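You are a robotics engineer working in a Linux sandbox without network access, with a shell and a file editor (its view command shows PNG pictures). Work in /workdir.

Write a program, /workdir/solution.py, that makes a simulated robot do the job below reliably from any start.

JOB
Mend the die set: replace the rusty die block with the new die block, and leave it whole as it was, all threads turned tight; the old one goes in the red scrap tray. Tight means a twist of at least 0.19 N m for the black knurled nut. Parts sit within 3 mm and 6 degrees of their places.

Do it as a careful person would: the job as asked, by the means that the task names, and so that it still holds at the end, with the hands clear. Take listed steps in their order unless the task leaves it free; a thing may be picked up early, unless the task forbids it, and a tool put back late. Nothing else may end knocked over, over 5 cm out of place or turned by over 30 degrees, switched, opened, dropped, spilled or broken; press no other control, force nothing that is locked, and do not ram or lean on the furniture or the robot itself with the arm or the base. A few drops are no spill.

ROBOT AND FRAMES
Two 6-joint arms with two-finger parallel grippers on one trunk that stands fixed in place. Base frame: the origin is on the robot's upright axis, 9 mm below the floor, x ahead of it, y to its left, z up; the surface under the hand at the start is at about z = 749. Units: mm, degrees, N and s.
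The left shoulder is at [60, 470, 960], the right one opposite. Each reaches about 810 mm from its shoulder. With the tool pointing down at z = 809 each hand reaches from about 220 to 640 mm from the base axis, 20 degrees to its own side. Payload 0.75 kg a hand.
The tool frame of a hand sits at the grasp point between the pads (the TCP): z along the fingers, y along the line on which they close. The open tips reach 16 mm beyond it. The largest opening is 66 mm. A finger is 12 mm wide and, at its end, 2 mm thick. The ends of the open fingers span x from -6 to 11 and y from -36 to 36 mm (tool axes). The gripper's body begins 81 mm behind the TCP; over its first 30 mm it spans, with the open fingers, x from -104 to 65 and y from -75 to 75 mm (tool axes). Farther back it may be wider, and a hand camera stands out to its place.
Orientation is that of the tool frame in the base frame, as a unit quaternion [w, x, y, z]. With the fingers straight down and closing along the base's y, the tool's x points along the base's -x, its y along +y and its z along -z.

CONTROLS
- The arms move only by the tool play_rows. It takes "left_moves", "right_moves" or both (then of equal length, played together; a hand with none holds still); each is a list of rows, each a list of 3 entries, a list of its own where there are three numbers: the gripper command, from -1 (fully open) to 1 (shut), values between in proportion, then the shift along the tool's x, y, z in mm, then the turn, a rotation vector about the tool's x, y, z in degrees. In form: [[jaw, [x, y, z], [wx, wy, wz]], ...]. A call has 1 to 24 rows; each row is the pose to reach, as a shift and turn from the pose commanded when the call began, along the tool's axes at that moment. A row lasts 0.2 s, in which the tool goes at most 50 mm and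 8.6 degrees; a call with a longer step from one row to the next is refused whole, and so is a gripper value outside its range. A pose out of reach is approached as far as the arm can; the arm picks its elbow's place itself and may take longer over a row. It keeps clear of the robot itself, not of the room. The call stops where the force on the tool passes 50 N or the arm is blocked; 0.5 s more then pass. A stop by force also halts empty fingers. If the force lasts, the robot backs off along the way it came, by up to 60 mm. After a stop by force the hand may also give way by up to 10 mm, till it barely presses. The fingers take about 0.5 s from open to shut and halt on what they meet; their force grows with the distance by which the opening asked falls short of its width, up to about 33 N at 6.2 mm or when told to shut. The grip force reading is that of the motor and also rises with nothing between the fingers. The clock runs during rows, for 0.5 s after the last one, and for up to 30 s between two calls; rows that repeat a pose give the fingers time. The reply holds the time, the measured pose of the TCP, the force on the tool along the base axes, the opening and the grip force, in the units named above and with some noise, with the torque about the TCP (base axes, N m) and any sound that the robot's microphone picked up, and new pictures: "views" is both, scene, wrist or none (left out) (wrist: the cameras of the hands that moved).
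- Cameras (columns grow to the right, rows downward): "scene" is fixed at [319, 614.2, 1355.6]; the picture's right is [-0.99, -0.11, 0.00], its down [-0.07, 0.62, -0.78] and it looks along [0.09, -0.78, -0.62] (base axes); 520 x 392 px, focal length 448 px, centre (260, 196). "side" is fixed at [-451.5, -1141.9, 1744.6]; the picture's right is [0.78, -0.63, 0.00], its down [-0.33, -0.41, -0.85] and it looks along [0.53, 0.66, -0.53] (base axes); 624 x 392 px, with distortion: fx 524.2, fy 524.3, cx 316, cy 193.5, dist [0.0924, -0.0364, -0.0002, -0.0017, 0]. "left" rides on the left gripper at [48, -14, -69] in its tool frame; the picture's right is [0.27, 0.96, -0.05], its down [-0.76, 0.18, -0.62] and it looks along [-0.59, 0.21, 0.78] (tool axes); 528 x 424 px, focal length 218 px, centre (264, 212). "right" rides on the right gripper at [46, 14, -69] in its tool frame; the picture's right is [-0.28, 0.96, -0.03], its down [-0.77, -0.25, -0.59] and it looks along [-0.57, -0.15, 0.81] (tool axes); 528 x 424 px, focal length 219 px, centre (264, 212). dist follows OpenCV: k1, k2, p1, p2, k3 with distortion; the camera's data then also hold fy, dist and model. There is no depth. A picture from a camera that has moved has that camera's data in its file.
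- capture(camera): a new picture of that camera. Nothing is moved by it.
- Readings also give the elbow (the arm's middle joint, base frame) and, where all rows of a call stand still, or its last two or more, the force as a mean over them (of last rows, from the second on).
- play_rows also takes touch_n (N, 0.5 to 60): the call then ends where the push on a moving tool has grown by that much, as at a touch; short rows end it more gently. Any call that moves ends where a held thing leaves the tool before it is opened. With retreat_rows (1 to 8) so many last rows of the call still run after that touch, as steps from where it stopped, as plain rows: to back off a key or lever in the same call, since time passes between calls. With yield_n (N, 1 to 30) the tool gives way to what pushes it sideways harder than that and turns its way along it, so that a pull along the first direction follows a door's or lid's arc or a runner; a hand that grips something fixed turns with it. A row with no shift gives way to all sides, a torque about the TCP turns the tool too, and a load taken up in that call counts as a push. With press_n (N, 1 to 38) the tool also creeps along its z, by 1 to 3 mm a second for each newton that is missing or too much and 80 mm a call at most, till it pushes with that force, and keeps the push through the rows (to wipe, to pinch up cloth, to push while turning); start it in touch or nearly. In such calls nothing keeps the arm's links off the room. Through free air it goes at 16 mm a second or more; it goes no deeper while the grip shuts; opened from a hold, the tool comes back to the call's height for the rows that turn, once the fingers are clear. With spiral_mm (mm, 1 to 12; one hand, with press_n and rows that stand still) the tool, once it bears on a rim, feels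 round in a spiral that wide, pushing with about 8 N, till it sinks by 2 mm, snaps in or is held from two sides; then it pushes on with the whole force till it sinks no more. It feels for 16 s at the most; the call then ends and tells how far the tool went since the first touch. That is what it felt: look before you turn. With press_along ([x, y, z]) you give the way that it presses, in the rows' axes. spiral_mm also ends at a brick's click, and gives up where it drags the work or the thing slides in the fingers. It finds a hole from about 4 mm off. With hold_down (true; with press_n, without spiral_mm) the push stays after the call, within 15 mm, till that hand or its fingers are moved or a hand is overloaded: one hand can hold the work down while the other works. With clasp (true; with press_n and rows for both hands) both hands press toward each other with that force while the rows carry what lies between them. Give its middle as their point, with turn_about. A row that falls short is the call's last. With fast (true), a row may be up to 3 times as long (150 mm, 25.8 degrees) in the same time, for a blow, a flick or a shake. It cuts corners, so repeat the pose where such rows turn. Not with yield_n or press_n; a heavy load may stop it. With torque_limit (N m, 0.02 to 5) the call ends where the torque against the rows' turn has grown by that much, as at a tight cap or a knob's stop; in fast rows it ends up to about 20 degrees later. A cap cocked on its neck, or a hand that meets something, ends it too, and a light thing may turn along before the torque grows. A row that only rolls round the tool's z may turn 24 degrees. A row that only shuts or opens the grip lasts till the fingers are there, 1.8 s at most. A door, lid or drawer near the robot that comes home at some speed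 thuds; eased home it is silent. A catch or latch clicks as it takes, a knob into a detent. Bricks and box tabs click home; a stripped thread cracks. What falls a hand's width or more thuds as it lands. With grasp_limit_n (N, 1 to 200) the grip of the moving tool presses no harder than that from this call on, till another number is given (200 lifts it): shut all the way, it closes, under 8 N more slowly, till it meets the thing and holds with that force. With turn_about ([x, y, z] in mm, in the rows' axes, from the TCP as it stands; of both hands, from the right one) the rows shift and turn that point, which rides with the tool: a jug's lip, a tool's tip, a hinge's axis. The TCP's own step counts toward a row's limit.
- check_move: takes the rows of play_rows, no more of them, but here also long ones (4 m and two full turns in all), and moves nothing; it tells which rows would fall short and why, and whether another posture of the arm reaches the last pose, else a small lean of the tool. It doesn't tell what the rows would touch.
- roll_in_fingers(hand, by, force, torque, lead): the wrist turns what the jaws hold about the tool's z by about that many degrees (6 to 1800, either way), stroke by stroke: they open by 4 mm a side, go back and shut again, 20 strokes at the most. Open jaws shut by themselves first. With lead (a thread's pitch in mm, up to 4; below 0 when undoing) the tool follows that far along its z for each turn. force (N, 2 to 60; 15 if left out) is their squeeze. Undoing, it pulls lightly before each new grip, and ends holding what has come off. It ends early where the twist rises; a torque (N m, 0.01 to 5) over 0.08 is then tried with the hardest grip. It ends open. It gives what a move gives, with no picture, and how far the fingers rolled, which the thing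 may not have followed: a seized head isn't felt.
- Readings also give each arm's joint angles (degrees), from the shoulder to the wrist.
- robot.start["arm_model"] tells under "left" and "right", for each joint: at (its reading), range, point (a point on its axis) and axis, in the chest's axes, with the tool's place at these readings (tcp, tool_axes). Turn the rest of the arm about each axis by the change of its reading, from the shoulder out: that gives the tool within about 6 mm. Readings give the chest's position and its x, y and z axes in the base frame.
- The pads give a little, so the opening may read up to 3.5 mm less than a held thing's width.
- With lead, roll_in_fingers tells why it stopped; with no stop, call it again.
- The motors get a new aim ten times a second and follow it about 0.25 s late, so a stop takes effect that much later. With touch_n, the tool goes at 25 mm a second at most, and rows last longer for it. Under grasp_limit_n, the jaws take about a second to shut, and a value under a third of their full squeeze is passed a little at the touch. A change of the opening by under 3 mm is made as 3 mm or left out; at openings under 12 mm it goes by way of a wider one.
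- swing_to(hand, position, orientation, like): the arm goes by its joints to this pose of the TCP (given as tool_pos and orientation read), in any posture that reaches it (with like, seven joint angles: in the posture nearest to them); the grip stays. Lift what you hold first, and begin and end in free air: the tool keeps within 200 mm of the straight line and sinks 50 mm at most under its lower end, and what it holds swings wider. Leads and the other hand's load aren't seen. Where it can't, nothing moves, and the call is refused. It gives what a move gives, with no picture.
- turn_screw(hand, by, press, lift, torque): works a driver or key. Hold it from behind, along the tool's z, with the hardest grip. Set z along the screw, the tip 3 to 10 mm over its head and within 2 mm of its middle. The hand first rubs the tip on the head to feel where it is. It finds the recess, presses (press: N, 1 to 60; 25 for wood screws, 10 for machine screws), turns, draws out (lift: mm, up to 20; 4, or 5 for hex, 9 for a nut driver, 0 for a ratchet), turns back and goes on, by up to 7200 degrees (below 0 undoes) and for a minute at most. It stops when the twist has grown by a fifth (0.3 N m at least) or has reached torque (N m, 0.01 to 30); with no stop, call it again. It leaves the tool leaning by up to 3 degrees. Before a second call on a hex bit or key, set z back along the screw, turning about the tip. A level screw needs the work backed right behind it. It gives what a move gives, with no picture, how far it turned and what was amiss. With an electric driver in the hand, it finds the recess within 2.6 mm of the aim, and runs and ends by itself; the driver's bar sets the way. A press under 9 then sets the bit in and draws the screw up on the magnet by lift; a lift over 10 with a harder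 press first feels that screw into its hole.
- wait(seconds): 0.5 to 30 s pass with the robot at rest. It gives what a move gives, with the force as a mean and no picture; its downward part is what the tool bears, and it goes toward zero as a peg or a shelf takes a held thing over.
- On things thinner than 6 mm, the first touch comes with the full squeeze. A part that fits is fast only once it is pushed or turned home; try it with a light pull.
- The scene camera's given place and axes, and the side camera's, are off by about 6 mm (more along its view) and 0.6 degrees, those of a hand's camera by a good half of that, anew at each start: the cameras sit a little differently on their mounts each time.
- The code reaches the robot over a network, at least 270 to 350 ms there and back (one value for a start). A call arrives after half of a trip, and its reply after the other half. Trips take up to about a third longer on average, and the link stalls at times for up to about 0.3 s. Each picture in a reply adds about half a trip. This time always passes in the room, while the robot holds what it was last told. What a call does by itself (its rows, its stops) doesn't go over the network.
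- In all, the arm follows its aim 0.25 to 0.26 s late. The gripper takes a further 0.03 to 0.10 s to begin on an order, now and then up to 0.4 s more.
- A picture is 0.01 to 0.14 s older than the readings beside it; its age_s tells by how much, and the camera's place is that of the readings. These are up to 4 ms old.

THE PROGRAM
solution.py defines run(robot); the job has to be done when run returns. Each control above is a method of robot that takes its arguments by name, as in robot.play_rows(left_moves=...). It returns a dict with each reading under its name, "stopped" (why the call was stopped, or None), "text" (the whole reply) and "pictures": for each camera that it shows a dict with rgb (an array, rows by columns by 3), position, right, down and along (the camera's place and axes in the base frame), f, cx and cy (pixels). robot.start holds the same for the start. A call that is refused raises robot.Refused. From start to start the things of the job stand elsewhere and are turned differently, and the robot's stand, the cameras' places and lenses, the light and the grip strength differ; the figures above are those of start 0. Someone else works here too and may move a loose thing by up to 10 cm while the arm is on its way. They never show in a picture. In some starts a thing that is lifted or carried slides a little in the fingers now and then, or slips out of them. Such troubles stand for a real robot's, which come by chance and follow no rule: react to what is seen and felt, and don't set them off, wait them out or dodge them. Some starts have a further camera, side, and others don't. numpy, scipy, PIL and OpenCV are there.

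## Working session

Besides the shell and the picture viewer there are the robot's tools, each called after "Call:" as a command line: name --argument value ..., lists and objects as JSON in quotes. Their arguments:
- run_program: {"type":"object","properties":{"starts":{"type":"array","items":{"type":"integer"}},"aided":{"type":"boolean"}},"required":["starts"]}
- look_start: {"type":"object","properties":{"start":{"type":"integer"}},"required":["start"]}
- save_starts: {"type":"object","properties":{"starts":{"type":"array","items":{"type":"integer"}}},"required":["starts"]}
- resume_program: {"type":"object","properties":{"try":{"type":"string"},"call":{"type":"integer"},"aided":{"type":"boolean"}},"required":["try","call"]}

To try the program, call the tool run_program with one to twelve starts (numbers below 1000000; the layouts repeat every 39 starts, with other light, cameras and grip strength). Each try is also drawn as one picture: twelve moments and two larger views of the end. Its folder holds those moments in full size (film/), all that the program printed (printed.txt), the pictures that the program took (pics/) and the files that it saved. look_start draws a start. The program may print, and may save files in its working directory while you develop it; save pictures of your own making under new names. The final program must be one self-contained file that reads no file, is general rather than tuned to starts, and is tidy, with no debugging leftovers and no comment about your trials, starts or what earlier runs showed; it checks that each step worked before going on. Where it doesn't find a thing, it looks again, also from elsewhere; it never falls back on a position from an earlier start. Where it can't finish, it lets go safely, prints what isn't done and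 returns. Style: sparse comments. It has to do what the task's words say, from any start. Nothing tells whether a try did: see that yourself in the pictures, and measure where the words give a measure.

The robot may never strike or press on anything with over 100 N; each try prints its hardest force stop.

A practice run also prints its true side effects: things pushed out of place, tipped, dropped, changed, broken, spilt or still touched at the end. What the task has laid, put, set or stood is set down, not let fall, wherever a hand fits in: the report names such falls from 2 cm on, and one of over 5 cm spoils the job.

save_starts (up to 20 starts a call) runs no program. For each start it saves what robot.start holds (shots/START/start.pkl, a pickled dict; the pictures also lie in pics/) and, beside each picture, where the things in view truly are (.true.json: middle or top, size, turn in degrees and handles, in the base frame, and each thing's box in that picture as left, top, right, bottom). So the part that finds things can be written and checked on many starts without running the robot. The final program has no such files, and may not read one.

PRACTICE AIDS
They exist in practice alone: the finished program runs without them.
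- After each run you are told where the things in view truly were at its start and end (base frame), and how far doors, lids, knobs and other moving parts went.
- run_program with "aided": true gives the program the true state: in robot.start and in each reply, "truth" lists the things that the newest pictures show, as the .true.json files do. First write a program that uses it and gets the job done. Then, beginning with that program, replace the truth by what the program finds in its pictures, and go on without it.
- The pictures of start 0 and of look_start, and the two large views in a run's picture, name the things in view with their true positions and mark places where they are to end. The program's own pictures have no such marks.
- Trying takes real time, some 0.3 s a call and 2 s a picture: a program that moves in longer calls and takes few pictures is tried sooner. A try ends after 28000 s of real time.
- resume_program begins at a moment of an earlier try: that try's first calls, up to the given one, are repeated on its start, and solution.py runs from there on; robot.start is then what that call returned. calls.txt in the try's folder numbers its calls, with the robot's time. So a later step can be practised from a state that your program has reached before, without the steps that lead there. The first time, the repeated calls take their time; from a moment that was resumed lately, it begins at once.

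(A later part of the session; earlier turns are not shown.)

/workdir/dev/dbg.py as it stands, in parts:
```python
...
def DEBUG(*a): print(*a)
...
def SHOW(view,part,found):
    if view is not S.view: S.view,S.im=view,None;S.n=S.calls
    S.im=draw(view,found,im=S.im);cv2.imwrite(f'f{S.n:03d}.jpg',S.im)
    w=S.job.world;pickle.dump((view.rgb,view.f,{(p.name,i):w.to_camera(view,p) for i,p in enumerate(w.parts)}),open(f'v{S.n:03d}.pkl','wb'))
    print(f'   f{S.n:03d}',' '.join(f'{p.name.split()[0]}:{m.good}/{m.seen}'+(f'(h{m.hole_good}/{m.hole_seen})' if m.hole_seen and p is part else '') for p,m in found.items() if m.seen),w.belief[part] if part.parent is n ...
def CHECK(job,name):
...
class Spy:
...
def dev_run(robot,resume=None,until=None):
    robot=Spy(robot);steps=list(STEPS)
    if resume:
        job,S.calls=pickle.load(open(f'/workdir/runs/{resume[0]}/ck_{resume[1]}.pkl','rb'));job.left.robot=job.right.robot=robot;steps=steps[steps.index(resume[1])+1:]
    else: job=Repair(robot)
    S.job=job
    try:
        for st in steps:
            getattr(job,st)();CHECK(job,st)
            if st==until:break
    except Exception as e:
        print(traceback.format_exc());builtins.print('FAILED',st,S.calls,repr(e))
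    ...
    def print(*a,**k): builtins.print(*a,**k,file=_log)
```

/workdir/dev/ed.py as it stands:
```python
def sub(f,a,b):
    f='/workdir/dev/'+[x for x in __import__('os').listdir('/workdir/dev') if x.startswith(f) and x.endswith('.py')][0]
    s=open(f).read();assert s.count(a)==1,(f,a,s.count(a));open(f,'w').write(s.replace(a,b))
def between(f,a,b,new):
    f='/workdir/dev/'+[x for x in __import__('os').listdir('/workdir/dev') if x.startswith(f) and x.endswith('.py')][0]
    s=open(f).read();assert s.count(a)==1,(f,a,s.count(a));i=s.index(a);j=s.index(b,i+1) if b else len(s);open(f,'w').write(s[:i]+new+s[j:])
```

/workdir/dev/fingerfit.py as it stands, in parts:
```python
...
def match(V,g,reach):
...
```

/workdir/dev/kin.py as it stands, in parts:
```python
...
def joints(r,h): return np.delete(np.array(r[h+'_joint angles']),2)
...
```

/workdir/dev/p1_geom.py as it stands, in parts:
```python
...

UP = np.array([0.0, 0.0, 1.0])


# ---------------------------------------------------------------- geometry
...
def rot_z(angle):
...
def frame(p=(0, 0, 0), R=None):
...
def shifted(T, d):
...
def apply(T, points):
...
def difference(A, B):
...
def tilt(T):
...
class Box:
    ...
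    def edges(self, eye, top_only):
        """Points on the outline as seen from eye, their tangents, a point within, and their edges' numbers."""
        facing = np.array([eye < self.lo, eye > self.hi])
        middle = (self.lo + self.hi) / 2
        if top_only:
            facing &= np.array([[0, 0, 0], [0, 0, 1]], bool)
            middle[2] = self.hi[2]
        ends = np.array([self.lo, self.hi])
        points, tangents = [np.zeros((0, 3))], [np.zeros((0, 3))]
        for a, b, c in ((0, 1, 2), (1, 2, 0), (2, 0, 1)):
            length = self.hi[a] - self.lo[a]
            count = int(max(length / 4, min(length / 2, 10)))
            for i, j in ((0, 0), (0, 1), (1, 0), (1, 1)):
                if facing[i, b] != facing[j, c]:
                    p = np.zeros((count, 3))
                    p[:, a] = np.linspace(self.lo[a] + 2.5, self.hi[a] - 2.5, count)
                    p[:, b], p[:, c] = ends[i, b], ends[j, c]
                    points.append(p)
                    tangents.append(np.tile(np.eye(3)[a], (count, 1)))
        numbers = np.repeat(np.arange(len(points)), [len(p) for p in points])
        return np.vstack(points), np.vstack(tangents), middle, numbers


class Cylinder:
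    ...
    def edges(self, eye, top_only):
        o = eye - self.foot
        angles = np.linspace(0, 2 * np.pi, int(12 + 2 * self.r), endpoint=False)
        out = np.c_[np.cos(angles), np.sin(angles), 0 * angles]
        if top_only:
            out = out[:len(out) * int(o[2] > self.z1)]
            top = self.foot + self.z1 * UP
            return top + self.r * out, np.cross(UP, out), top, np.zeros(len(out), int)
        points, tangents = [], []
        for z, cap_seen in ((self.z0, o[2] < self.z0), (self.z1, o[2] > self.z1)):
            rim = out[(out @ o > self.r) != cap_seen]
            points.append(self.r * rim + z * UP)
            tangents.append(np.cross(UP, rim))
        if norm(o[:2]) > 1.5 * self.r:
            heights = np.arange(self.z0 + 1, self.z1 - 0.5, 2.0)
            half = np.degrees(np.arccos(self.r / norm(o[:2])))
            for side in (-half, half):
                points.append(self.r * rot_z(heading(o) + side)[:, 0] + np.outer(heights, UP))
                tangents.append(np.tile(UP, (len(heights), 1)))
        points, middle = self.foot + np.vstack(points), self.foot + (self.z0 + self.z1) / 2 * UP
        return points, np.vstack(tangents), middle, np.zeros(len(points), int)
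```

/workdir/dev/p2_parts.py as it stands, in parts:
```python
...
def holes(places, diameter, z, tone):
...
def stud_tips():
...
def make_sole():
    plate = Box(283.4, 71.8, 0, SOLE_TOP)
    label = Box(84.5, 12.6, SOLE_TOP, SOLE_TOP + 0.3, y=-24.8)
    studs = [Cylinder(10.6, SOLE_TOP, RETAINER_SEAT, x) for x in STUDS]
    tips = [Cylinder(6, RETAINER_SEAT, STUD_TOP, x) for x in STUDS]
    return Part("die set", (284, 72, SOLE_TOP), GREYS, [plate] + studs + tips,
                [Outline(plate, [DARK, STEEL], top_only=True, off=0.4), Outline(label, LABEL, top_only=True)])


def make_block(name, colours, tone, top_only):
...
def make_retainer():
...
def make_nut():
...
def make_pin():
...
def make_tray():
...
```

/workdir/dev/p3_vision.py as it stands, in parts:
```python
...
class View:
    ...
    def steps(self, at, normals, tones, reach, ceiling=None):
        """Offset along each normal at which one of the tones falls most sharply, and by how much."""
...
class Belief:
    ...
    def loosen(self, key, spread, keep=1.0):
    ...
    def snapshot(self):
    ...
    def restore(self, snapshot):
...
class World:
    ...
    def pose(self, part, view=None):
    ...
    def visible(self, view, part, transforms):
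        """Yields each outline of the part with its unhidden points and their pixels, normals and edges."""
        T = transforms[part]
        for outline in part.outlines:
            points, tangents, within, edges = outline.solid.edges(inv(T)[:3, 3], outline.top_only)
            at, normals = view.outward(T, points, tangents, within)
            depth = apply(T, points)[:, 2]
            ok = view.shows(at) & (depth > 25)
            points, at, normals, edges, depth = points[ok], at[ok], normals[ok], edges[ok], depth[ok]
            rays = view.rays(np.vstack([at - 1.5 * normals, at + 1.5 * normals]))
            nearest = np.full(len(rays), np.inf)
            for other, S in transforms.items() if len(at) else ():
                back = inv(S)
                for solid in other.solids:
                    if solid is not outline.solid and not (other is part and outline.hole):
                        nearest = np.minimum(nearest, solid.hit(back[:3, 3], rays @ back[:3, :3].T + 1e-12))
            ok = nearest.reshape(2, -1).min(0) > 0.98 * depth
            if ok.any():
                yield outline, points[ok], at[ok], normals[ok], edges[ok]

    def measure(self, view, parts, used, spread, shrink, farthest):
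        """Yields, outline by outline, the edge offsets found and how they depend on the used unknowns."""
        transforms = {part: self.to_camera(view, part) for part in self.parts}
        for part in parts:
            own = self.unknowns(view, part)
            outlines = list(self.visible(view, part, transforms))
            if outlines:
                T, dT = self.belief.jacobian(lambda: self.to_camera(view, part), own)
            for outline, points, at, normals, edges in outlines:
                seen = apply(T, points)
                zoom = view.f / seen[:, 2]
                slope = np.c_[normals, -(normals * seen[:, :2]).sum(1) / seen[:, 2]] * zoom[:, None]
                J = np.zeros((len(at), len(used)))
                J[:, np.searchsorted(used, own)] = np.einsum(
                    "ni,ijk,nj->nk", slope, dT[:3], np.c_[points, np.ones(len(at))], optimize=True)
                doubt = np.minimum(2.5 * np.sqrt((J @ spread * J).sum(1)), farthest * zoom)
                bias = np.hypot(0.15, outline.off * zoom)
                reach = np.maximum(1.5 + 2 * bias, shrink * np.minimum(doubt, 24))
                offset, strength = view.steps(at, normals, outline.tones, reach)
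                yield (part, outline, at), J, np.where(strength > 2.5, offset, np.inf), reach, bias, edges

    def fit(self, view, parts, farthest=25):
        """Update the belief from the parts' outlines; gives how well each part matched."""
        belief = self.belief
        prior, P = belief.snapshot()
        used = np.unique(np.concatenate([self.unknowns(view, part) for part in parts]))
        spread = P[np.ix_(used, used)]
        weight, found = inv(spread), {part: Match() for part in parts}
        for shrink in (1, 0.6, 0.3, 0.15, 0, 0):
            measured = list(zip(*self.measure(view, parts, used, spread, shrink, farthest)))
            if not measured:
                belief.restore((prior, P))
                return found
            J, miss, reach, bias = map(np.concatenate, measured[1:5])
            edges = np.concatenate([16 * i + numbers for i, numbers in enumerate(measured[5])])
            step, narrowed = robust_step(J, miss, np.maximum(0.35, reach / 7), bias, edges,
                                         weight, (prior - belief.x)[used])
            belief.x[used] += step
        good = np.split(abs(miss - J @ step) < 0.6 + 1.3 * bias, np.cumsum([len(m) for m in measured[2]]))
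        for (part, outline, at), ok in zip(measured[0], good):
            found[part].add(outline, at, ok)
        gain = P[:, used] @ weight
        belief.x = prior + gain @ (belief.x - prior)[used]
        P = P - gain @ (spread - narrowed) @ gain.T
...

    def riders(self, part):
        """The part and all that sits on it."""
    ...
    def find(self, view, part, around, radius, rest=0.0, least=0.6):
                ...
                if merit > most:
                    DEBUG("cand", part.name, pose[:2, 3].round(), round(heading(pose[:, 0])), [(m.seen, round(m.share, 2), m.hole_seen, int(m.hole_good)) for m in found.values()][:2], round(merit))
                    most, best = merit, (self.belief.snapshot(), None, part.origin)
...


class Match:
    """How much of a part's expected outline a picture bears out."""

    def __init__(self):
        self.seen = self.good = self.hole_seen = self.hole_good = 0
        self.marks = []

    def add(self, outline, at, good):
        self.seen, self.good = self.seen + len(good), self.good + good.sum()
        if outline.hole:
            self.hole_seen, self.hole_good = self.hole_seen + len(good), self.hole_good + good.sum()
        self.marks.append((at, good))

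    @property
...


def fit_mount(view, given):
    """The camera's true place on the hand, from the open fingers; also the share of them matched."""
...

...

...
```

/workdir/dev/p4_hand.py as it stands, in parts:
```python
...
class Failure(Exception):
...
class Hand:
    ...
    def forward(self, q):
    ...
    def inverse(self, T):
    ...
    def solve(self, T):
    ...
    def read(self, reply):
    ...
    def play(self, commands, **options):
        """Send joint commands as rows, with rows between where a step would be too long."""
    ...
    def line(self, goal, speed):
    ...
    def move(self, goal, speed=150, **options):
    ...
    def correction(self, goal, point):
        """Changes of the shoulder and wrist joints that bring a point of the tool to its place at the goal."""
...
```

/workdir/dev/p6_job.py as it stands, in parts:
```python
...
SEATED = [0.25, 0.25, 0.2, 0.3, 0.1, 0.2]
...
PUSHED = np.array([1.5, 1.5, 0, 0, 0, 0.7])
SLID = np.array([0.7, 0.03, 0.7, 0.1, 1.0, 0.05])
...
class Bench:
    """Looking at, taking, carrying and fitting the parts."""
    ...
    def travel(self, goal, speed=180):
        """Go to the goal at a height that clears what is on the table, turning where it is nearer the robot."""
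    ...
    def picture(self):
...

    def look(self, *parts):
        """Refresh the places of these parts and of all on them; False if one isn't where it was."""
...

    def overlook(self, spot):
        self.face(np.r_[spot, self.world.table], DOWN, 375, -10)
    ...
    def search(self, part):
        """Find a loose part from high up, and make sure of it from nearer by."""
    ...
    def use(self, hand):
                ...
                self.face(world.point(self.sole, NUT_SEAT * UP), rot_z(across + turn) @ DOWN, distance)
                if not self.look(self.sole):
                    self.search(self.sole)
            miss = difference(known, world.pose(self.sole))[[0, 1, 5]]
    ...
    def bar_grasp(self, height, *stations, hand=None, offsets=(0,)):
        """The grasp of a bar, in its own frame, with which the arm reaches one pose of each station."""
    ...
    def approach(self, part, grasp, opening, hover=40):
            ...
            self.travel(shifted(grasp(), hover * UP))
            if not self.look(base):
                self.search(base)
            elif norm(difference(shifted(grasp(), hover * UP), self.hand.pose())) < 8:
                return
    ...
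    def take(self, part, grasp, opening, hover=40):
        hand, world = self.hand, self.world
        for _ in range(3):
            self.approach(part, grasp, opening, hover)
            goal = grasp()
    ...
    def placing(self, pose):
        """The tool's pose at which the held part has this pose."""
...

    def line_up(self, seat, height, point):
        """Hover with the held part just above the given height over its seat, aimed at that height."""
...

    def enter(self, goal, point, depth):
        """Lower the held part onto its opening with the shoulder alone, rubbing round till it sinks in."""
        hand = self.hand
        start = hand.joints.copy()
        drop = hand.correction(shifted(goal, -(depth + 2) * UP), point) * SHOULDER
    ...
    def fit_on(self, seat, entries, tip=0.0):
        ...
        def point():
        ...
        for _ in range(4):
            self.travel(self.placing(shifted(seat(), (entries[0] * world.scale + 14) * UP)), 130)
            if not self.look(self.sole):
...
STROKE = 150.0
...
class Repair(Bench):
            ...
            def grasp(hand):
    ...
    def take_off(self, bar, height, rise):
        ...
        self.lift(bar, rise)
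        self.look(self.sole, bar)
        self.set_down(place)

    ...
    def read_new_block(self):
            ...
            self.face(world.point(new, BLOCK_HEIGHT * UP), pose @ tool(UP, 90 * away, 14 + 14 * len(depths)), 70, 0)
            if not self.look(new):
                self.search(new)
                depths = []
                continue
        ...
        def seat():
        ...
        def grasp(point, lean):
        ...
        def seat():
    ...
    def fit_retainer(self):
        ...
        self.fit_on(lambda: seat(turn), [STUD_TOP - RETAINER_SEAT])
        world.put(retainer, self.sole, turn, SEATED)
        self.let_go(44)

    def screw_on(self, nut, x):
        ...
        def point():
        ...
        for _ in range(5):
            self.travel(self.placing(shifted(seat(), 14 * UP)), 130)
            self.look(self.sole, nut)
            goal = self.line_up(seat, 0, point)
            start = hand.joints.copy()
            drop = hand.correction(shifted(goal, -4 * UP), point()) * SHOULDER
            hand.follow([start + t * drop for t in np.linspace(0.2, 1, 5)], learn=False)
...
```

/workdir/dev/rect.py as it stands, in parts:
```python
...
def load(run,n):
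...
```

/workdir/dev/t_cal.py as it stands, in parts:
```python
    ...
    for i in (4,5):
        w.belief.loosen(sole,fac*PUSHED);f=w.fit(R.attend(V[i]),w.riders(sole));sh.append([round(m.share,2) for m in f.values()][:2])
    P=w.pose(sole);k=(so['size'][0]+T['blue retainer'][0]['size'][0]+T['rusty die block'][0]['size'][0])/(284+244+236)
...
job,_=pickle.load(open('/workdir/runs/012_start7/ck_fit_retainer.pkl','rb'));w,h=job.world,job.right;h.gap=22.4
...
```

View /tmp/m.png

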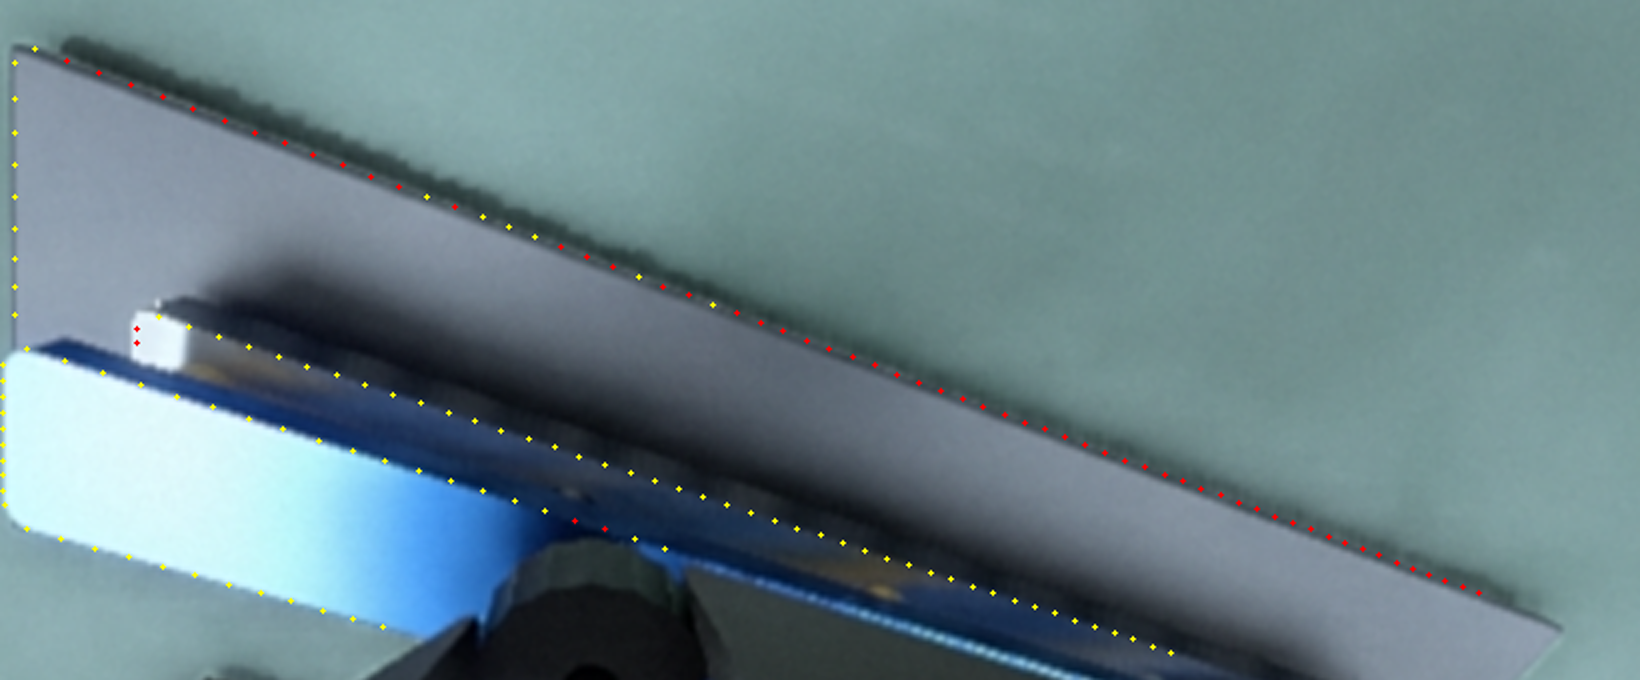

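```bash
cd /workdir/dev && python3 - <<'EOF'
from ed import *
sub('p2',"top_only=True, off=0.4","top_only=True, off=0.5")
sub('p3',"< 0.6 + 1.3 * bias","< 0.45 + 2.2 * bias")
sub('p3',"yield outline, points[ok], at[ok], normals[ok], edges[ok]","yield outline, points[ok], at[ok], normals[ok], edges[ok]")
sub('p3',"yield (part, outline, at), J,","yield (part, at), J,")
sub('p3','''        for (part, outline, at), ok in zip(measured[0], good):
            found[part].add(outline, at, ok)
''','''        for (part, at), numbers, ok in zip(measured[0], measured[5], good):
            found[part].add(ok, numbers >= CROSS_EDGE)
            found[part].marks.append((at, ok))  # DEV
''')
between('p3',"class Match:","def fit_mount",'''class Match:
    """How much of a part's expected outline a picture bears out: all of it, and what runs across its length."""

    def __init__(self):
        self.seen = self.good = self.cross_seen = self.cross_good = 0
        self.marks = []  # DEV

    def add(self, good, across):
        self.seen, self.good = self.seen + len(good), self.good + good.sum()
        self.cross_seen, self.cross_good = self.cross_seen + across.sum(), self.cross_good + good[across].sum()


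''')
sub('p3',"[(m.seen, round(m.share, 2), m.hole_seen, int(m.hole_good)) for m in found.values()][:2]","[f'{m.good}/{m.seen} x{m.cross_good}/{m.cross_seen}' for m in found.values()][:2]")
sub('p1',"UP = np.array([0.0, 0.0, 1.0])\n","UP = np.array([0.0, 0.0, 1.0])\nCROSS_EDGE = 4  # edges along a part's length have lower numbers\n")
sub('p1',"points, tangents = [np.zeros((0, 3))], [np.zeros((0, 3))]","points, tangents, numbers = [np.zeros((0, 3))], [np.zeros((0, 3))], []")
sub('p1',"""        numbers = np.repeat(np.arange(len(points)), [len(p) for p in points])
        return np.vstack(points), np.vstack(tangents), middle, numbers""","""                    numbers += [CROSS_EDGE * a + 2 * i + j] * count
        return np.vstack(points), np.vstack(tangents), middle, np.array(numbers, int)""")
sub('p1',"np.zeros(len(out), int)","np.full(len(out), CROSS_EDGE)")
sub('p1',"np.zeros(len(points), int)","np.full(len(points), CROSS_EDGE)")
sub('dbg',"f'(h{m.hole_good}/{m.hole_seen})' if m.hole_seen and p is part else ''","f'(x{m.cross_good}/{m.cross_seen})' if not p.round else ''")
sub('t_cal',"round(m.share,2)","f'{m.good}/{m.seen} x{m.cross_good}/{m.cross_seen}'")
between('p6',"    def look(self, *parts)","    def overlook",'''    def refit(self, view, part, loose):
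        """Fit a part and all on it near its believed place; False if the picture doesn't bear that out."""
        world = self.world
        before = world.belief.snapshot()
        for factor in (1, 5):
            world.belief.loosen(part, factor * loose)
            found = world.fit(view, world.riders(part))
            SHOW(view, part, found)
            along = sum(match.good - 0.45 * match.seen for match in found.values())
            across = sum(match.cross_good - 0.4 * match.cross_seen for match in found.values())
            if along >= 0 and across >= -3:
                return True
            world.belief.restore(before)
        DEBUG("LOST", part.name)
        return False

    def look(self, part):
        """Refresh the places of a loose part and of what the hand holds; False if the part isn't there."""
        view = self.picture()
        if self.hand.load is not None:
            self.refit(view, self.hand.load, SLID)
        return self.refit(view, part, PUSHED)

    def track(self, part):
        """Look at a loose part and search for it if it has been moved; True if the hand could stay."""
        there = self.look(part)
        if not there:
            self.search(part)
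        return there

''')
s=open('p6_job.py').read()
import re
s=re.sub(r"if not self\.look\(self\.sole\):\n +self\.search\(self\.sole\)\n(?! +continue)","self.track(self.sole)\n",s)
open('p6_job.py','w').write(s)
sub('p6','''            if not self.look(base):
                self.search(base)
            elif norm(difference(shifted(grasp(), hover * UP), self.hand.pose())) < 8:''','''            if self.track(base) and norm(difference(shifted(grasp(), hover * UP), self.hand.pose())) < 8:''')
sub('p6','''            if not self.look(new):
                self.search(new)
''','''            if not self.track(new):
''')
sub('p6',"        self.look(self.sole, bar)\n","        self.look(self.sole)\n")
between('p6',"    def line_up(","    def enter(",'''    def hover(self, pose):
        """Bring the held part to a pose over the die set, and look at both."""
        for _ in range(3):
            self.travel(self.placing(pose()), 130)
            if self.track(self.sole):
                return
        raise Failure("the die set could not be made out")

    def line_up(self, pose, point, look=True):
        """Hover with the held part just above a pose, aimed at it; gives the tool's goal."""
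        hand = self.hand
        for attempt in range(4):
            above = shifted(self.placing(pose()), 4 * UP)
            miss = difference(above, hand.pose())
            if norm(miss[:2]) > 3 or not -3 < miss[2] < 1.5 or norm(miss[3:5]) > 1.0 or abs(miss[5]) > 5:
                hand.move(above, 30)
            if look and not attempt:
                self.look(self.sole)
        goal = self.placing(pose())
        hand.aim(goal, point())
        DEBUG("  line", difference(goal, hand.pose()), hand.correction(goal, point())[3:])
        return goal

''')
between('p6',"            self.travel(self.placing(shifted(seat(), (entries[0]","            else:\n                for _ in range(3)",'''            self.hover(lambda: shifted(seat(), (entries[0] * world.scale + 14) * UP))
            for height in entries:
                goal = self.line_up(lambda: shifted(seat(), height * world.scale * UP), point)
                if not self.enter(goal, point(), 3.0):
                    break
''')
sub('p6','''        world.put(retainer, self.sole, turn, SEATED)
''','''        world.put(retainer, self.sole, turn, SEATED)
        retainer.outlines[1:] = stud_tips()
''')
between('p6',"            self.travel(self.placing(shifted(seat(), 14 * UP)), 130)\n            self.look(self.sole, nut)","            start = hand.joints.copy()",'''            self.hover(lambda: shifted(seat(), 18 * UP) @ frame(R=rot_z(-STROKE)))
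            goal = self.line_up(seat, point, look=False)
''')
sub('p6',"hand.correction(shifted(goal, -4 * UP), point())","hand.correction(shifted(goal, -5 * UP), point())")
sub('dbg',"steps=steps[steps.index(resume[1])+1:]\n","""steps=steps[steps.index(resume[1])+1:]
        fresh=Bench(robot) if 0 else None
        for a,b in[(job.sole,make_sole()),(job.retainer,make_retainer()),(job.tray,make_tray()),(job.new,make_block('n',GREYS,STEEL,True)),(job.old,make_block('o',BROWNS,RUST,False))]+[(p,make_pin()) for p in job.pins]+[(p,make_nut()) for p in job.nuts]: a.outlines,a.solids=b.outlines,b.solids
        if 'fit_retainer' not in steps: job.retainer.outlines[1:]=stud_tips()
""")
EOF
grep -n "self.look(\|self.track(" p6_job.py; cd ..; python3 dev/t_cal.py 1 tips | tail -22; cat > solution.py <<'EOF'
import sys;sys.path.insert(0,'/workdir/dev')
import dbg
def run(robot): dbg.dev_run(robot,('012_start7','fit_retainer'))
EOF
```

```text
99:        there = self.look(part)
139:                self.track(self.sole)
168:            if self.track(base) and norm(difference(shifted(grasp(), hover * UP), self.hand.pose())) < 8:
237:            if self.track(self.sole):
250:                self.look(self.sole)
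314:        self.track(self.sole)
345:            self.track(self.sole)
368:        if not self.look(self.sole):
396:        self.look(self.sole)
427:            if not self.track(new):
0 True [0.04 3.18 2.19 2.31] [['158/159 x22/22', '75/79 x7/10'], ['131/132 x16/16', '58/60 x0/0']] [ 0.07  0.02 -0.03  0.11  0.13  0.  ] [1.16]
5 True [-0.41 -2.08 -1.62  0.06] [['156/156 x22/22', '76/77 x10/10'], ['149/149 x12/12', '61/62 x0/0']] [-0.    0.01  0.43 -0.09 -0.07 -0.  ] [1.34]
7 True [ 1.09 -1.39  6.21 -2.16] [['168/170 x22/22', '81/81 x10/10'], ['147/150 x19/19', '68/68 x0/0']] [ 0.05  0.02 -0.14  0.07  0.05  0.  ] [1.]
8 True [ 0.   13.48 -6.11  3.31] [['133/134 x16/16', '76/78 x10/10'], ['125/126 x11/12', '51/54 x0/0']] [-0.01 -0.12  0.25 -0.03  0.15  0.  ] [1.24]
12 True [-0.26 -1.13  3.77  0.1 ] [['146/146 x16/16', '76/78 x8/10'], ['155/155 x14/14', '67/68 x4/5']] [ 0.08  0.    0.03 -0.03  0.05 -0.  ] [1.1]
14 True [ 0.07  0.95 -1.77 -2.3 ] [['164/164 x22/22', '79/79 x10/10'], ['157/160 x16/16', '67/69 x4/5']] [-0.02 -0.02 -0.09 -0.07  0.01 -0.  ] [1.08]
20 True [ 0.12  6.71 -5.95  1.53] [['159/160 x22/22', '80/80 x10/10'], ['131/144 x15/15', '63/67 x1/2']] [-0.   -0.03 -0.03 -0.16 -0.03  0.  ] [1.19]
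26 True [-0.23 -3.98  1.37 -0.87] [['165/165 x22/22', '79/80 x10/10'], ['168/168 x16/16', '76/77 x6/6']] [-0.04  0.05 -0.12 -0.07  0.06  0.  ] [1.06]
27 True [ 0.1   5.52 -4.17  3.9 ] [['166/167 x22/22', '80/80 x10/10'], ['149/150 x16/16', '60/62 x0/0']] [ 0.02  0.01  0.12  0.05  0.18 -0.  ] [1.23]
30 True [ 0.43  2.31 -0.43  4.38] [['171/171 x23/23', '81/81 x10/10'], ['150/150 x14/14', '60/64 x1/1']] [-0.05  0.01  0.04 -0.01 -0.08 -0.  ] [1.06]
[ 0.1   2.36 -0.65  1.03] [0.4  4.91 3.89 2.31]
474_right.json [-0.51  0.81 18.62] [ 0.03 -0.02  0.37  0.09  0.19  0.  ] ['126/126', '32/32', '55/56']
478_right.json [-1.49 -0.77 17.23] [-0.01  0.05  0.25  0.02  0.13  0.  ] ['105/106', '27/32', '54/56']
483_right.json [ 2.67 -0.11 18.77] [-0.06 -0.   -0.37  0.11  0.09 -0.  ] ['91/106', '51/51', '53/68']
485_right.json [ 2.19  3.08 12.08] [-0.06 -0.   -0.34  0.22  0.11 -0.01] ['91/91', '46/46', '42/44']
489_right.json [ 1.58  3.12 12.14] [-0.06 -0.01 -0.35  0.29  0.12 -0.01] ['90/91', '46/46', '31/43']
495_right.json [ 1.57  3.08 12.17] [-0.06 -0.01 -0.31  0.34  0.13 -0.01] ['90/91', '46/46', '42/43']
501_right.json [2.24 2.3  9.94] [-0.06 -0.01 -0.27  0.36  0.1  -0.01] ['73/74', '45/46', '39/44']
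507_right.json [3.96 0.95 4.71] [-0.05 -0.01 -0.19  0.37  0.06 -0.  ] ['72/73', '43/45', '40/42']
509_right.json [ 4.97 -0.78  8.9 ] [-0.05 -0.01 -0.19  0.39  0.05 -0.  ] ['78/93', '48/48', '58/61']
516_right.json [ 7.84 -1.6   1.65] [-0.05 -0.02 -0.19  0.41  0.02 -0.  ] ['75/75', '47/47', '56/60']
523_right.json [  7.32 -16.41  -4.39] [-0.05 -0.03  0.15 -0.01 -0.21  0.  ] ['112/114', '101/108']
```

Call:
resume_program --try "012_start7" --call 407 --aided true

```text
start 7: the program ran to its end; ended at 1161 s after 257 calls; force stops 1, the hardest at 50 N; side effects: none; picture: runs/015_start7/film.png
truly, at the start (base frame, mm): die set sole middle [452.0, -51.0, 773.0], turned -110.0 degrees; new die block middle [503.0, -389.0, 764.0], turned 134.0 degrees; punch pin middle [485.0, 43.0, 771.0], turned -110.0 degrees; blue retainer middle [452.0, -51.0, 790.0], turned -110.0 degrees; black knurled nut middle [469.0, -4.0, 801.0], turned -1.0 degrees; black knurled nut middle [435.0, -98.0, 801.0], turned -25.0 degrees; rusty die block middle [452.0, -51.0, 763.0], turned -110.0 degrees; red scrap tray top [545.0, 234.0, 750.0], turned -82.0 degrees; red scrap tray middle [545.0, 234.0, 763.0], turned -82.0 degrees; die set leaflet middle [733.0, -100.0, 879.0], turned -92.0 degrees
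truly, at the end (base frame, mm): die set sole middle [451.0, -54.0, 773.0], turned -110.0 degrees; new die block middle [452.0, -55.0, 763.0], turned -110.0 degrees; punch pin middle [486.0, 39.0, 771.0], turned -140.0 degrees; punch pin middle [451.0, -55.0, 771.0], turned -132.0 degrees; blue retainer middle [451.0, -54.0, 790.0], turned -110.0 degrees; black knurled nut middle [469.0, -7.0, 801.0], turned -91.0 degrees; black knurled nut middle [434.0, -101.0, 801.0], turned -57.0 degrees; rusty die block middle [543.0, 234.0, 757.0], turned 8.0 degrees; red scrap tray top [539.0, 235.0, 751.0], turned -82.0 degrees; spares board middle [425.0, -454.0, 757.0], turned -106.0 degrees; red scrap tray middle [539.0, 235.0, 763.0], turned -82.0 degrees
```

```bash
cd /workdir && grep -v '^   f' runs/015_start7/log.txt | cut -c1-170 | head -120
```

```text
take nut [-1.19 -0.08 -0.89  0.08  0.18 -0.1 ] 22.4
  line [-0.52 -0.25 -4.1  -0.16 -0.27 -0.01] [ 0.04 -0.17 -0.  ]
  on [ 0.21 -0.37 -1.86 -0.34  0.42  0.1 ] [-10.7 -13.4   2.3]
  rolled -2.415138428564319 [ 0.01  0.63 -0.03] [(416, -52, 804, 67, 0), (307, -244, 754, -108, 0)]
  rise 0.2 -10.8 0.92 1.13
  stroke 149.20578439876795 [-0.06  0.35 -0.03] [(415, -52, 803, 129, 0), (307, -244, 754, -108, 0)] [(405, -101, 773, -102, 0)]
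  stroke 149.67929146369482 [-0.17 -0.05  0.05] [(415, -52, 802, -171, 0), (307, -244, 754, -108, 0)] [(405, -101, 773, -102, 0)]
  stroke 149.58604813460667 [-0.13  0.48 -0.04] [(415, -52, 801, -110, 0), (307, -244, 754, -108, 0)] [(405, -101, 773, -102, 0)]
  stroke 149.11757492893915 [-0.25  0.2   0.21] [(413, -52, 801, -49, 0), (307, -244, 754, -108, 0)] [(403, -101, 773, -101, 0)]
  TEXT 470 stopped in row 8 (right hand): the held thing left the tool; the commanded pose is now the measured one
STOP stopped in row 8 (right hand): the held thing left the tool; the commanded pose is now the measured one
  stroke -58.35299872507071 [-0.04  0.11 -0.03] [(414, -49, 801, -65, 0), (307, -244, 754, -108, 0)] [(405, -98, 773, -101, 0)]
  tight 1.5 1.43 [-0.15  0.37  0.29] 21.6 [(416, -42, 801, -66, 0), (307, -244, 754, -108, 0)] [(406, -91, 773, -102, 0)]
  tight 3.0 1.73 [-0.09  0.33  0.42] 21.6 [(416, -42, 801, -67, 0), (307, -244, 754, -108, 0)] [(406, -91, 773, -102, 0)]
  tight 4.5 1.63 [0.21 0.08 0.45] 21.6 [(416, -42, 801, -68, 0), (307, -244, 754, -108, 0)] [(406, -91, 773, -102, 0)]
  tight 6.0 1.52 [0.21 0.2  0.45] 21.6 [(416, -42, 801, -69, 0), (307, -244, 754, -108, 0)] [(406, -91, 773, -102, 0)]
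  tight 7.5 1.89 [-0.45  0.14  0.52] 21.6 [(416, -42, 801, -71, 0), (307, -244, 754, -108, 0)] [(406, -91, 773, -102, 0)]
  tight 9.0 2.28 [ 0.23 -0.13  0.58] 21.6 [(416, -42, 801, -71, 0), (307, -244, 754, -108, 0)] [(406, -91, 773, -102, 0)]
  tight 10.5 1.99 [ 0.37 -0.26  0.54] 21.3 [(417, -43, 801, -72, 0), (307, -244, 754, -108, 0)] [(406, -92, 773, -102, 0)]
  tight 12.0 2.22 [-0.14 -0.27  0.55] 21.3 [(417, -43, 801, -73, 0), (307, -244, 754, -108, 0)] [(406, -92, 773, -102, 0)]
  tight 13.5 1.73 [0.11 0.03 0.5 ] 21.3 [(417, -43, 801, -74, 0), (307, -244, 754, -108, 0)] [(406, -92, 773, -102, 0)]
  tight 15.0 2.16 [ 0.08 -0.44  0.66] 21.3 [(417, -43, 801, -75, 0), (307, -244, 754, -108, 0)] [(406, -92, 773, -102, 0)]
  tight 16.5 2.52 [ 0.01 -0.37  0.57] 21.3 [(417, -43, 801, -76, 0), (307, -244, 754, -108, 0)] [(406, -92, 773, -102, 0)]
  tight 18.0 1.79 [ 0.17 -0.03  0.56] 21.3 [(417, -43, 801, -77, 0), (307, -244, 754, -108, 0)] [(406, -92, 773, -102, 0)]
  tight 19.5 1.89 [-0.08 -0.28  0.47] 21.3 [(417, -43, 801, -78, 0), (307, -244, 754, -108, 0)] [(406, -92, 773, -102, 0)]
  tight 21.0 2.3 [-0.54  0.18  0.55] 21.3 [(417, -43, 801, -78, 0), (307, -244, 754, -108, 0)] [(406, -92, 773, -102, 0)]
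  tight 22.5 2.55 [-0.61  0.07  0.6 ] 21.3 [(417, -43, 801, -79, 0), (307, -244, 754, -108, 0)] [(407, -92, 773, -102, 0)]
  tight 24.0 2.54 [-0.57  0.1   0.63] 21.3 [(417, -43, 801, -81, 0), (307, -244, 754, -108, 0)] [(407, -92, 773, -102, 0)]
  tight 25.5 2.21 [0.26 0.06 0.63] 21.0 [(417, -43, 801, -82, 0), (307, -244, 754, -108, 0)] [(407, -92, 773, -102, 0)]
  tight 27.0 2.86 [-0.18 -0.34  0.65] 21.3 [(417, -43, 801, -83, 0), (307, -244, 754, -108, 0)] [(407, -92, 773, -102, 0)]
take nut [ 0.57  0.41 -0.57 -0.31  0.06 -0.1 ] 23.0
  line [-0.73 -1.29 -3.55 -0.61  0.36 -0.14] [-0.14  0.13  0.22]
  on [ 0.22  0.08  0.    0.23 -0.18  0.12] [-1.8 -3.3  9.4]
STOP stopped in row 6 (right hand): the force on the tool passed its limit at 50 N (the readings are from after the stop); the commanded pose is now the measured one
  rolled -1.8721452541798271 [ 0.53 -0.21 -0.09] [(416, -44, 801, -84, 0), (393, -141, 805, -13, 0)]
  rise 3.2 -5.5 -0.03 1.05
  line [-1.43 -1.96 -5.48 -0.54  0.56 -0.08] [-0.11  0.23  0.14]
  on [ 0.52  0.57 -1.87 -0.11 -0.07 -0.06] [-5.  -4.7  6. ]
  rolled -2.8028904467284974 [-0.39  0.21  0.  ] [(416, -44, 801, -84, 0), (393, -141, 804, 97, 0)]
  rise 0.0 -12.0 0.09 1.04
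  stroke 149.5979080149148 [-0.04  0.01  0.  ] [(415, -44, 801, -84, 0), (392, -141, 803, 159, 0)] [(404, -93, 773, -103, 0)]
  stroke 149.4109793537058 [-0.3   0.23  0.04] [(415, -44, 801, -84, 0), (391, -141, 802, -139, 0)] [(403, -93, 773, -104, 0)]
  stroke 149.64118033521092 [-0.04  0.06  0.12] [(414, -44, 801, -85, 0), (390, -141, 801, -75, 0)] [(402, -93, 773, -104, 0)]
  stroke 149.44640656572255 [-0.27  0.29  0.08] [(414, -44, 801, -85, 0), (390, -141, 801, -12, 0)] [(402, -93, 773, -104, 0)]
  TEXT 577 stopped in row 12 (right hand): the held thing left the tool; the commanded pose is now the measured one
STOP stopped in row 12 (right hand): the held thing left the tool; the commanded pose is now the measured one
  stroke 4.676521444442436 [ 0.18 -0.23  0.02] [(420, -36, 801, -85, 0), (396, -133, 801, -34, 0)] [(408, -85, 773, -104, 0)]
  tight 1.5 1.42 [0.28 0.18 0.27] 22.4 [(420, -36, 801, -85, 0), (396, -133, 801, -34, 0)] [(408, -85, 773, -104, 0)]
  tight 3.0 1.66 [0.44 0.24 0.34] 22.4 [(420, -36, 801, -85, 0), (395, -133, 801, -35, 0)] [(408, -85, 773, -104, 0)]
  tight 4.5 1.55 [ 0.47 -0.01  0.38] 22.4 [(420, -36, 801, -85, 0), (395, -133, 801, -36, 0)] [(407, -85, 773, -104, 0)]
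  tight 6.0 2.03 [ 0.08 -0.36  0.44] 22.4 [(420, -36, 801, -85, 0), (394, -133, 801, -37, 0)] [(407, -85, 773, -105, 0)]
  tight 7.5 1.88 [-0.22  0.44  0.42] 22.4 [(420, -36, 801, -85, 0), (394, -133, 801, -38, 0)] [(407, -85, 773, -105, 0)]
  tight 9.0 2.05 [0.01 0.46 0.42] 22.4 [(420, -36, 801, -85, 0), (394, -133, 801, -40, 0)] [(407, -85, 773, -105, 0)]
  tight 10.5 2.1 [-0.03  0.33  0.49] 22.4 [(420, -36, 801, -85, 0), (394, -133, 801, -41, 0)] [(407, -85, 773, -105, 0)]
  tight 12.0 1.88 [-0.04  0.4   0.56] 22.4 [(420, -36, 801, -85, 0), (394, -133, 801, -42, 0)] [(407, -85, 773, -105, 0)]
  tight 13.5 2.04 [0.01 0.49 0.43] 22.4 [(420, -36, 801, -85, 0), (394, -133, 801, -43, 0)] [(407, -85, 773, -105, 0)]
  tight 15.0 2.09 [-0.16  0.49  0.53] 22.4 [(420, -36, 801, -85, 0), (394, -133, 801, -45, 0)] [(407, -85, 773, -105, 0)]
  tight 16.5 2.33 [-0.01  0.39  0.51] 22.4 [(420, -36, 801, -85, 0), (394, -133, 801, -45, 0)] [(407, -85, 773, -105, 0)]
  tight 18.0 2.21 [-0.02  0.41  0.49] 22.4 [(420, -36, 801, -85, 0), (394, -133, 801, -46, 0)] [(407, -85, 773, -105, 0)]
  tight 19.5 2.16 [-0.09  0.47  0.54] 22.4 [(420, -36, 801, -85, 0), (394, -133, 801, -48, 0)] [(407, -85, 773, -105, 0)]
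  tight 21.0 2.35 [-0.11  0.45  0.58] 22.4 [(420, -36, 801, -85, 0), (394, -133, 801, -49, 0)] [(407, -85, 773, -105, 0)]
  tight 22.5 2.36 [-0.17  0.38  0.6 ] 22.4 [(420, -36, 801, -85, 0), (394, -133, 801, -50, 0)] [(407, -85, 773, -105, 0)]
  tight 24.0 2.7 [-0.06  0.3   0.61] 22.4 [(420, -36, 801, -85, 0), (394, -133, 801, -51, 0)] [(407, -85, 773, -105, 0)]
== screw_nuts_on done: call 607 t 1044 k 0.925
cand die set [410. -85.] -98 ['170/208 x39/39', '60/63 x2/4'] 138
cand die set [411. -88.] -96 ['179/180 x32/32', '61/62 x3/3'] 127
cand scrap tray [542. 245.] 10 ['227/228 x83/84'] 98
cand scrap tray [541. 239.] 10 ['154/157 x49/51'] 45
take rusty die block [ 0.07  0.17 -0.28 -0.34 -0.51  0.08] 20.2
STOP stopped in row 5 (left hand): the arm was blocked; the commanded pose is now the measured one
set rusty die block [ 1.31 -2.83  2.01 -0.21 -0.45 -0.21] 20.2
== scrap_old_block done: call 635 t 1107 k 0.923
slide [43.54 37.09 -0.   -0.03 -0.03 -5.52]
LOST die set
cand die set [422. -81.] -114 ['222/222 x40/40', '56/60 x1/1'] 181
cand die set [426. -76.] -114 ['212/216 x30/34', '0/0 x0/0'] 116
take retainer [ 0.13  1.01  0.97 -0.33 -0.26  0.02] 19.6
slid [ 0.22  0.44 -0.79  0.32 -0.56 -1.  ] [ 0.31 -3.86 -0.05 -0.74  0.1  -0.71] [-20.8 -27.3   9.2]
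slide [ 0.46  4.03  0.02  0.05 -0.03  0.92]
== put_set_back done: call 664 t 1161 k 0.924
```

```bash
cd /workdir && ls runs/015_start7/film; sed -n '618,640p' runs/015_start7/calls.txt | tr '\n' ';'; ls runs/015_start7/f6[0-4]*.jpg
```

```text
00_672s.png
01_712s.png
02_750s.png
03_791s.png
04_834s.png
05_878s.png
06_929s.png
07_978s.png
08_1030s.png
09_1086s.png
10_1144s.png
11_1161s.png
618 1071.7 s capture;619 1076.6 s play_rows;620 1077.0 s capture;621 1081.4 s play_rows;622 1082.9 s play_rows;623 1083.3 s capture;624 1085.6 s play_rows;625 1087.2 s play_rows;626 1088.5 s play_rows;627 1090.2 s play_rows;628 1092.2 s play_rows;629 1093.9 s play_rows;630 1098.4 s play_rows;631 1100.3 s play_rows;632 1102.0 s play_rows;633 1103.8 s play_rows;634 1105.5 s play_rows;635 1107.2 s play_rows;636 1108.8 s play_rows;637 1111.4 s play_rows;638 1114.9 s play_rows;639 1116.2 s play_rows;640 1116.6 s capture;runs/015_start7/f614.jpg
runs/015_start7/f616.jpg
runs/015_start7/f623.jpg
runs/015_start7/f640.jpg
runs/015_start7/f648.jpg
```

View /workdir/runs/015_start7/film.png

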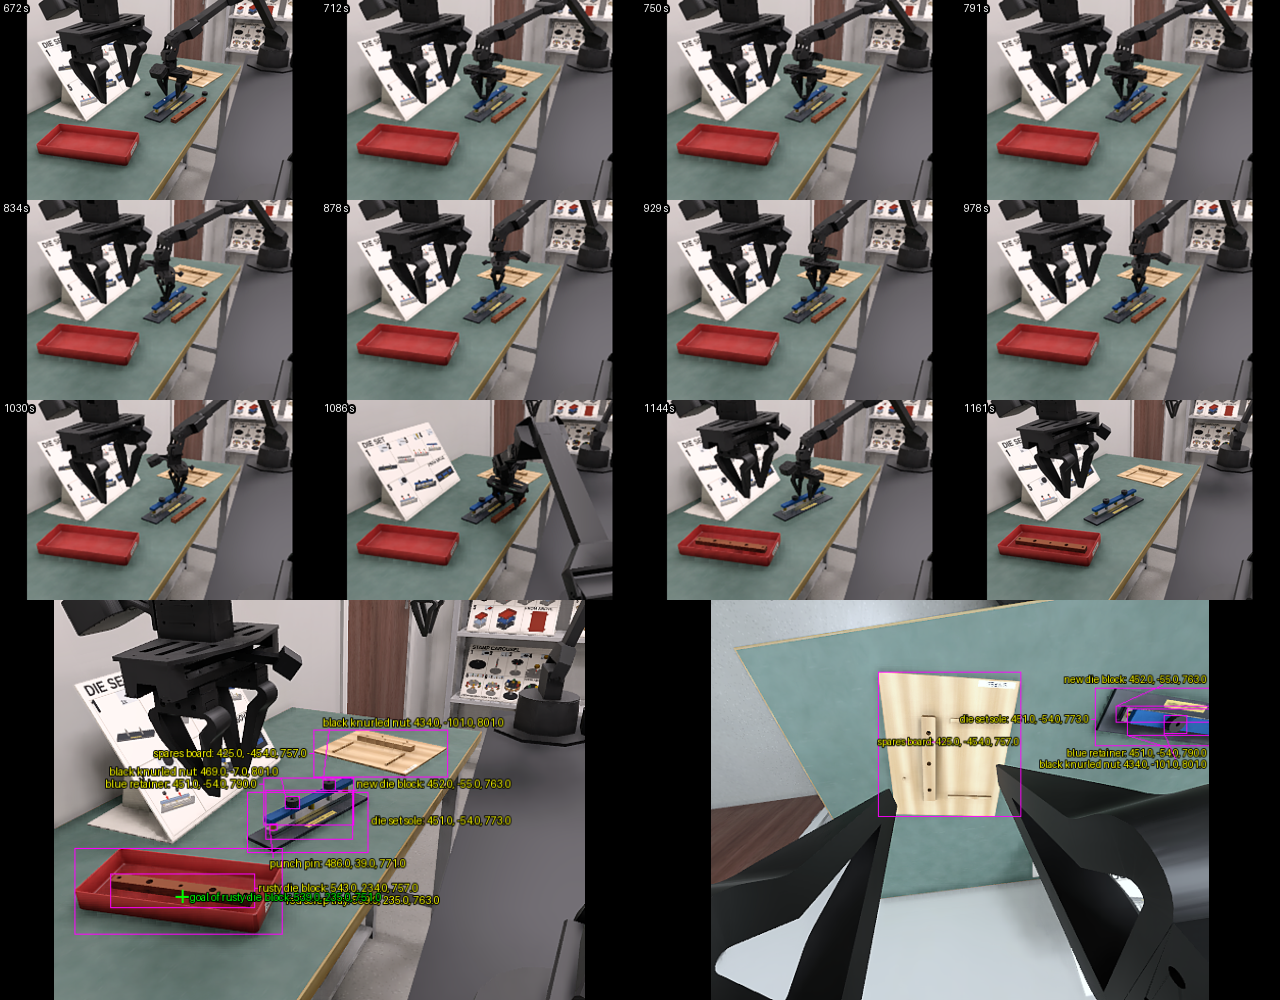

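```bash
cd /workdir
cat > /tmp/t.py <<'EOF'
import sys; sys.path.insert(0,'/workdir/dev')
import dbg
from dbg import *
j0,_=pickle.load(open('/workdir/runs/015_start7/ck_screw_nuts_on.pkl','rb'))
job,_=pickle.load(open('/workdir/runs/015_start7/ck_scrap_old_block.pkl','rb'));w,h=job.world,job.left
print(h.sag,h.band,w.belief[h.errors[0]],job.right.sag,job.right.band)
old=j0.world.pose(j0.old)
ends=[w.pose(job.tray)@frame(R=rot_z(t)) for t in(0,180)]
m,g=job.bar_grasp(3,ends,[old]);print(m,tilt(g),h.solve(old@g),[h.solve(e@g) for e in ends])
a=shifted(old@g,90*UP);h.joints=h.solve(a)
for e in ends:
    b=shifted(e@g,[-90,0,90])
    print([int(min(apply(h.pose(q)@inv(g),[[110,0,0],[-110,0,0]])[:,2])-w.table) for q in h.line(b,130)])
EOF
python3 /tmp/t.py
```

```text
[ 0.19  1.08 -0.45 -0.67  0.49 -0.03] [ 0.08  0.7   0.5  -0.01  0.42  0.12] [ 0.24 -0.68  1.26  0.01 -0.17  5.99] [-0.28  0.22  0.03  0.34 -0.21 -0.45] [0.04 1.03 0.28 0.01 0.17 0.08]
4.839155982345929 19.999999999999993 [-59.78  58.64  52.71 -17.19  55.38  48.25] [array([-30.82,  42.58,  85.3 ,  21.2 ,  38.18, -61.2 ]), array([-22.1 ,  68.4 ,  32.86, -10.1 ,  95.6 , 143.27])]
[85, 82, 79, 77, 76, 75, 76, 76, 78, 80, 82, 85, 87, 89]
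[86, 83, 81, 79, 77, 76, 76, 76, 77, 79, 81, 83, 86, 89]
```

```bash
cd /workdir && cat > solution.py <<'EOF'
import sys;sys.path.insert(0,'/workdir/dev')
import dbg
from dbg import *
def run(robot):
    b=Bench(robot);h=b.hand=b.right
    def tau():
        q=h.joints;T=h.forward(q)
        J=np.stack([difference(h.forward(q+.01*e),T)/.01 for e in np.eye(6)],1)
        J[:3]*=57.3/1000
        return J.T@np.r_[h.force,h.moment]
    def P(t):
        h.read(robot.wait(seconds=2))
        print(t,'q-cmd',h.joints-h.inverse(h.command),'tau/kp',np.degrees(tau()/[43,265,227,78,37,10.4]),'q',h.joints)
    b.travel(frame([400,-100,900],DOWN));P('there')
    q=h.inverse(h.command)
    def ud():
        for d in(4,-4):
            h.play([q+d]*2);h.play([q+d/2,q,q]);P(f'from {d}')
    ud()
    for d in (5,-5):
        h.play([q+d*np.array([1,1,0,0,1,2])*t/8 for t in range(1,9)],touch_n=0.5);print(h.reply['stopped'],h.joints);P('stopped')
        ud()
    T=h.forward(q);x,y,z,w=Rotation.from_matrix(T[:3,:3]).as_quat()
    t=h.reply['time']
    h.read(robot.swing_to(hand='right',position=T[:3,3].tolist(),orientation=[w,x,y,z],like=h.reply['right_joint angles']));h.command=T
    print(h.reply['time']-t,h.reply['text'][:300]);P('swung');ud()
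    print(robot.check_move(right_moves=[[0,[-500,0,0],[0,0,0]]])['text'])
EOF
```

```text
(no output)
```

Call:
run_program --starts '[7]' --aided true

```text
start 7: the program ran to its end; ended at 65 s after 33 calls; force stops 0; side effects: none; picture: runs/016_start7/film.png
truly, at the start (base frame, mm): die set sole middle [452.0, -51.0, 773.0], turned -110.0 degrees; new die block middle [503.0, -389.0, 764.0], turned 134.0 degrees; punch pin middle [485.0, 43.0, 771.0], turned -110.0 degrees; blue retainer middle [452.0, -51.0, 790.0], turned -110.0 degrees; black knurled nut middle [469.0, -4.0, 801.0], turned -1.0 degrees; black knurled nut middle [435.0, -98.0, 801.0], turned -25.0 degrees; rusty die block middle [452.0, -51.0, 763.0], turned -110.0 degrees; red scrap tray top [545.0, 234.0, 750.0], turned -82.0 degrees; red scrap tray middle [545.0, 234.0, 763.0], turned -82.0 degrees; die set leaflet middle [733.0, -100.0, 879.0], turned -92.0 degrees
truly, at the end (base frame, mm): die set sole middle [452.0, -51.0, 773.0], turned -110.0 degrees; new die block middle [503.0, -389.0, 764.0], turned 134.0 degrees; punch pin middle [485.0, 43.0, 771.0], turned -110.0 degrees; blue retainer middle [452.0, -51.0, 790.0], turned -110.0 degrees; black knurled nut middle [469.0, -4.0, 801.0], turned -1.0 degrees; black knurled nut middle [435.0, -98.0, 801.0], turned -25.0 degrees; rusty die block middle [452.0, -51.0, 763.0], turned -110.0 degrees; red scrap tray top [545.0, 234.0, 750.0], turned -82.0 degrees; die set leaflet middle [733.0, -100.0, 879.0], turned -92.0 degrees; spares board middle [424.0, -454.0, 757.0], turned -106.0 degrees; red scrap tray middle [545.0, 234.0, 763.0], turned -82.0 degrees
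```

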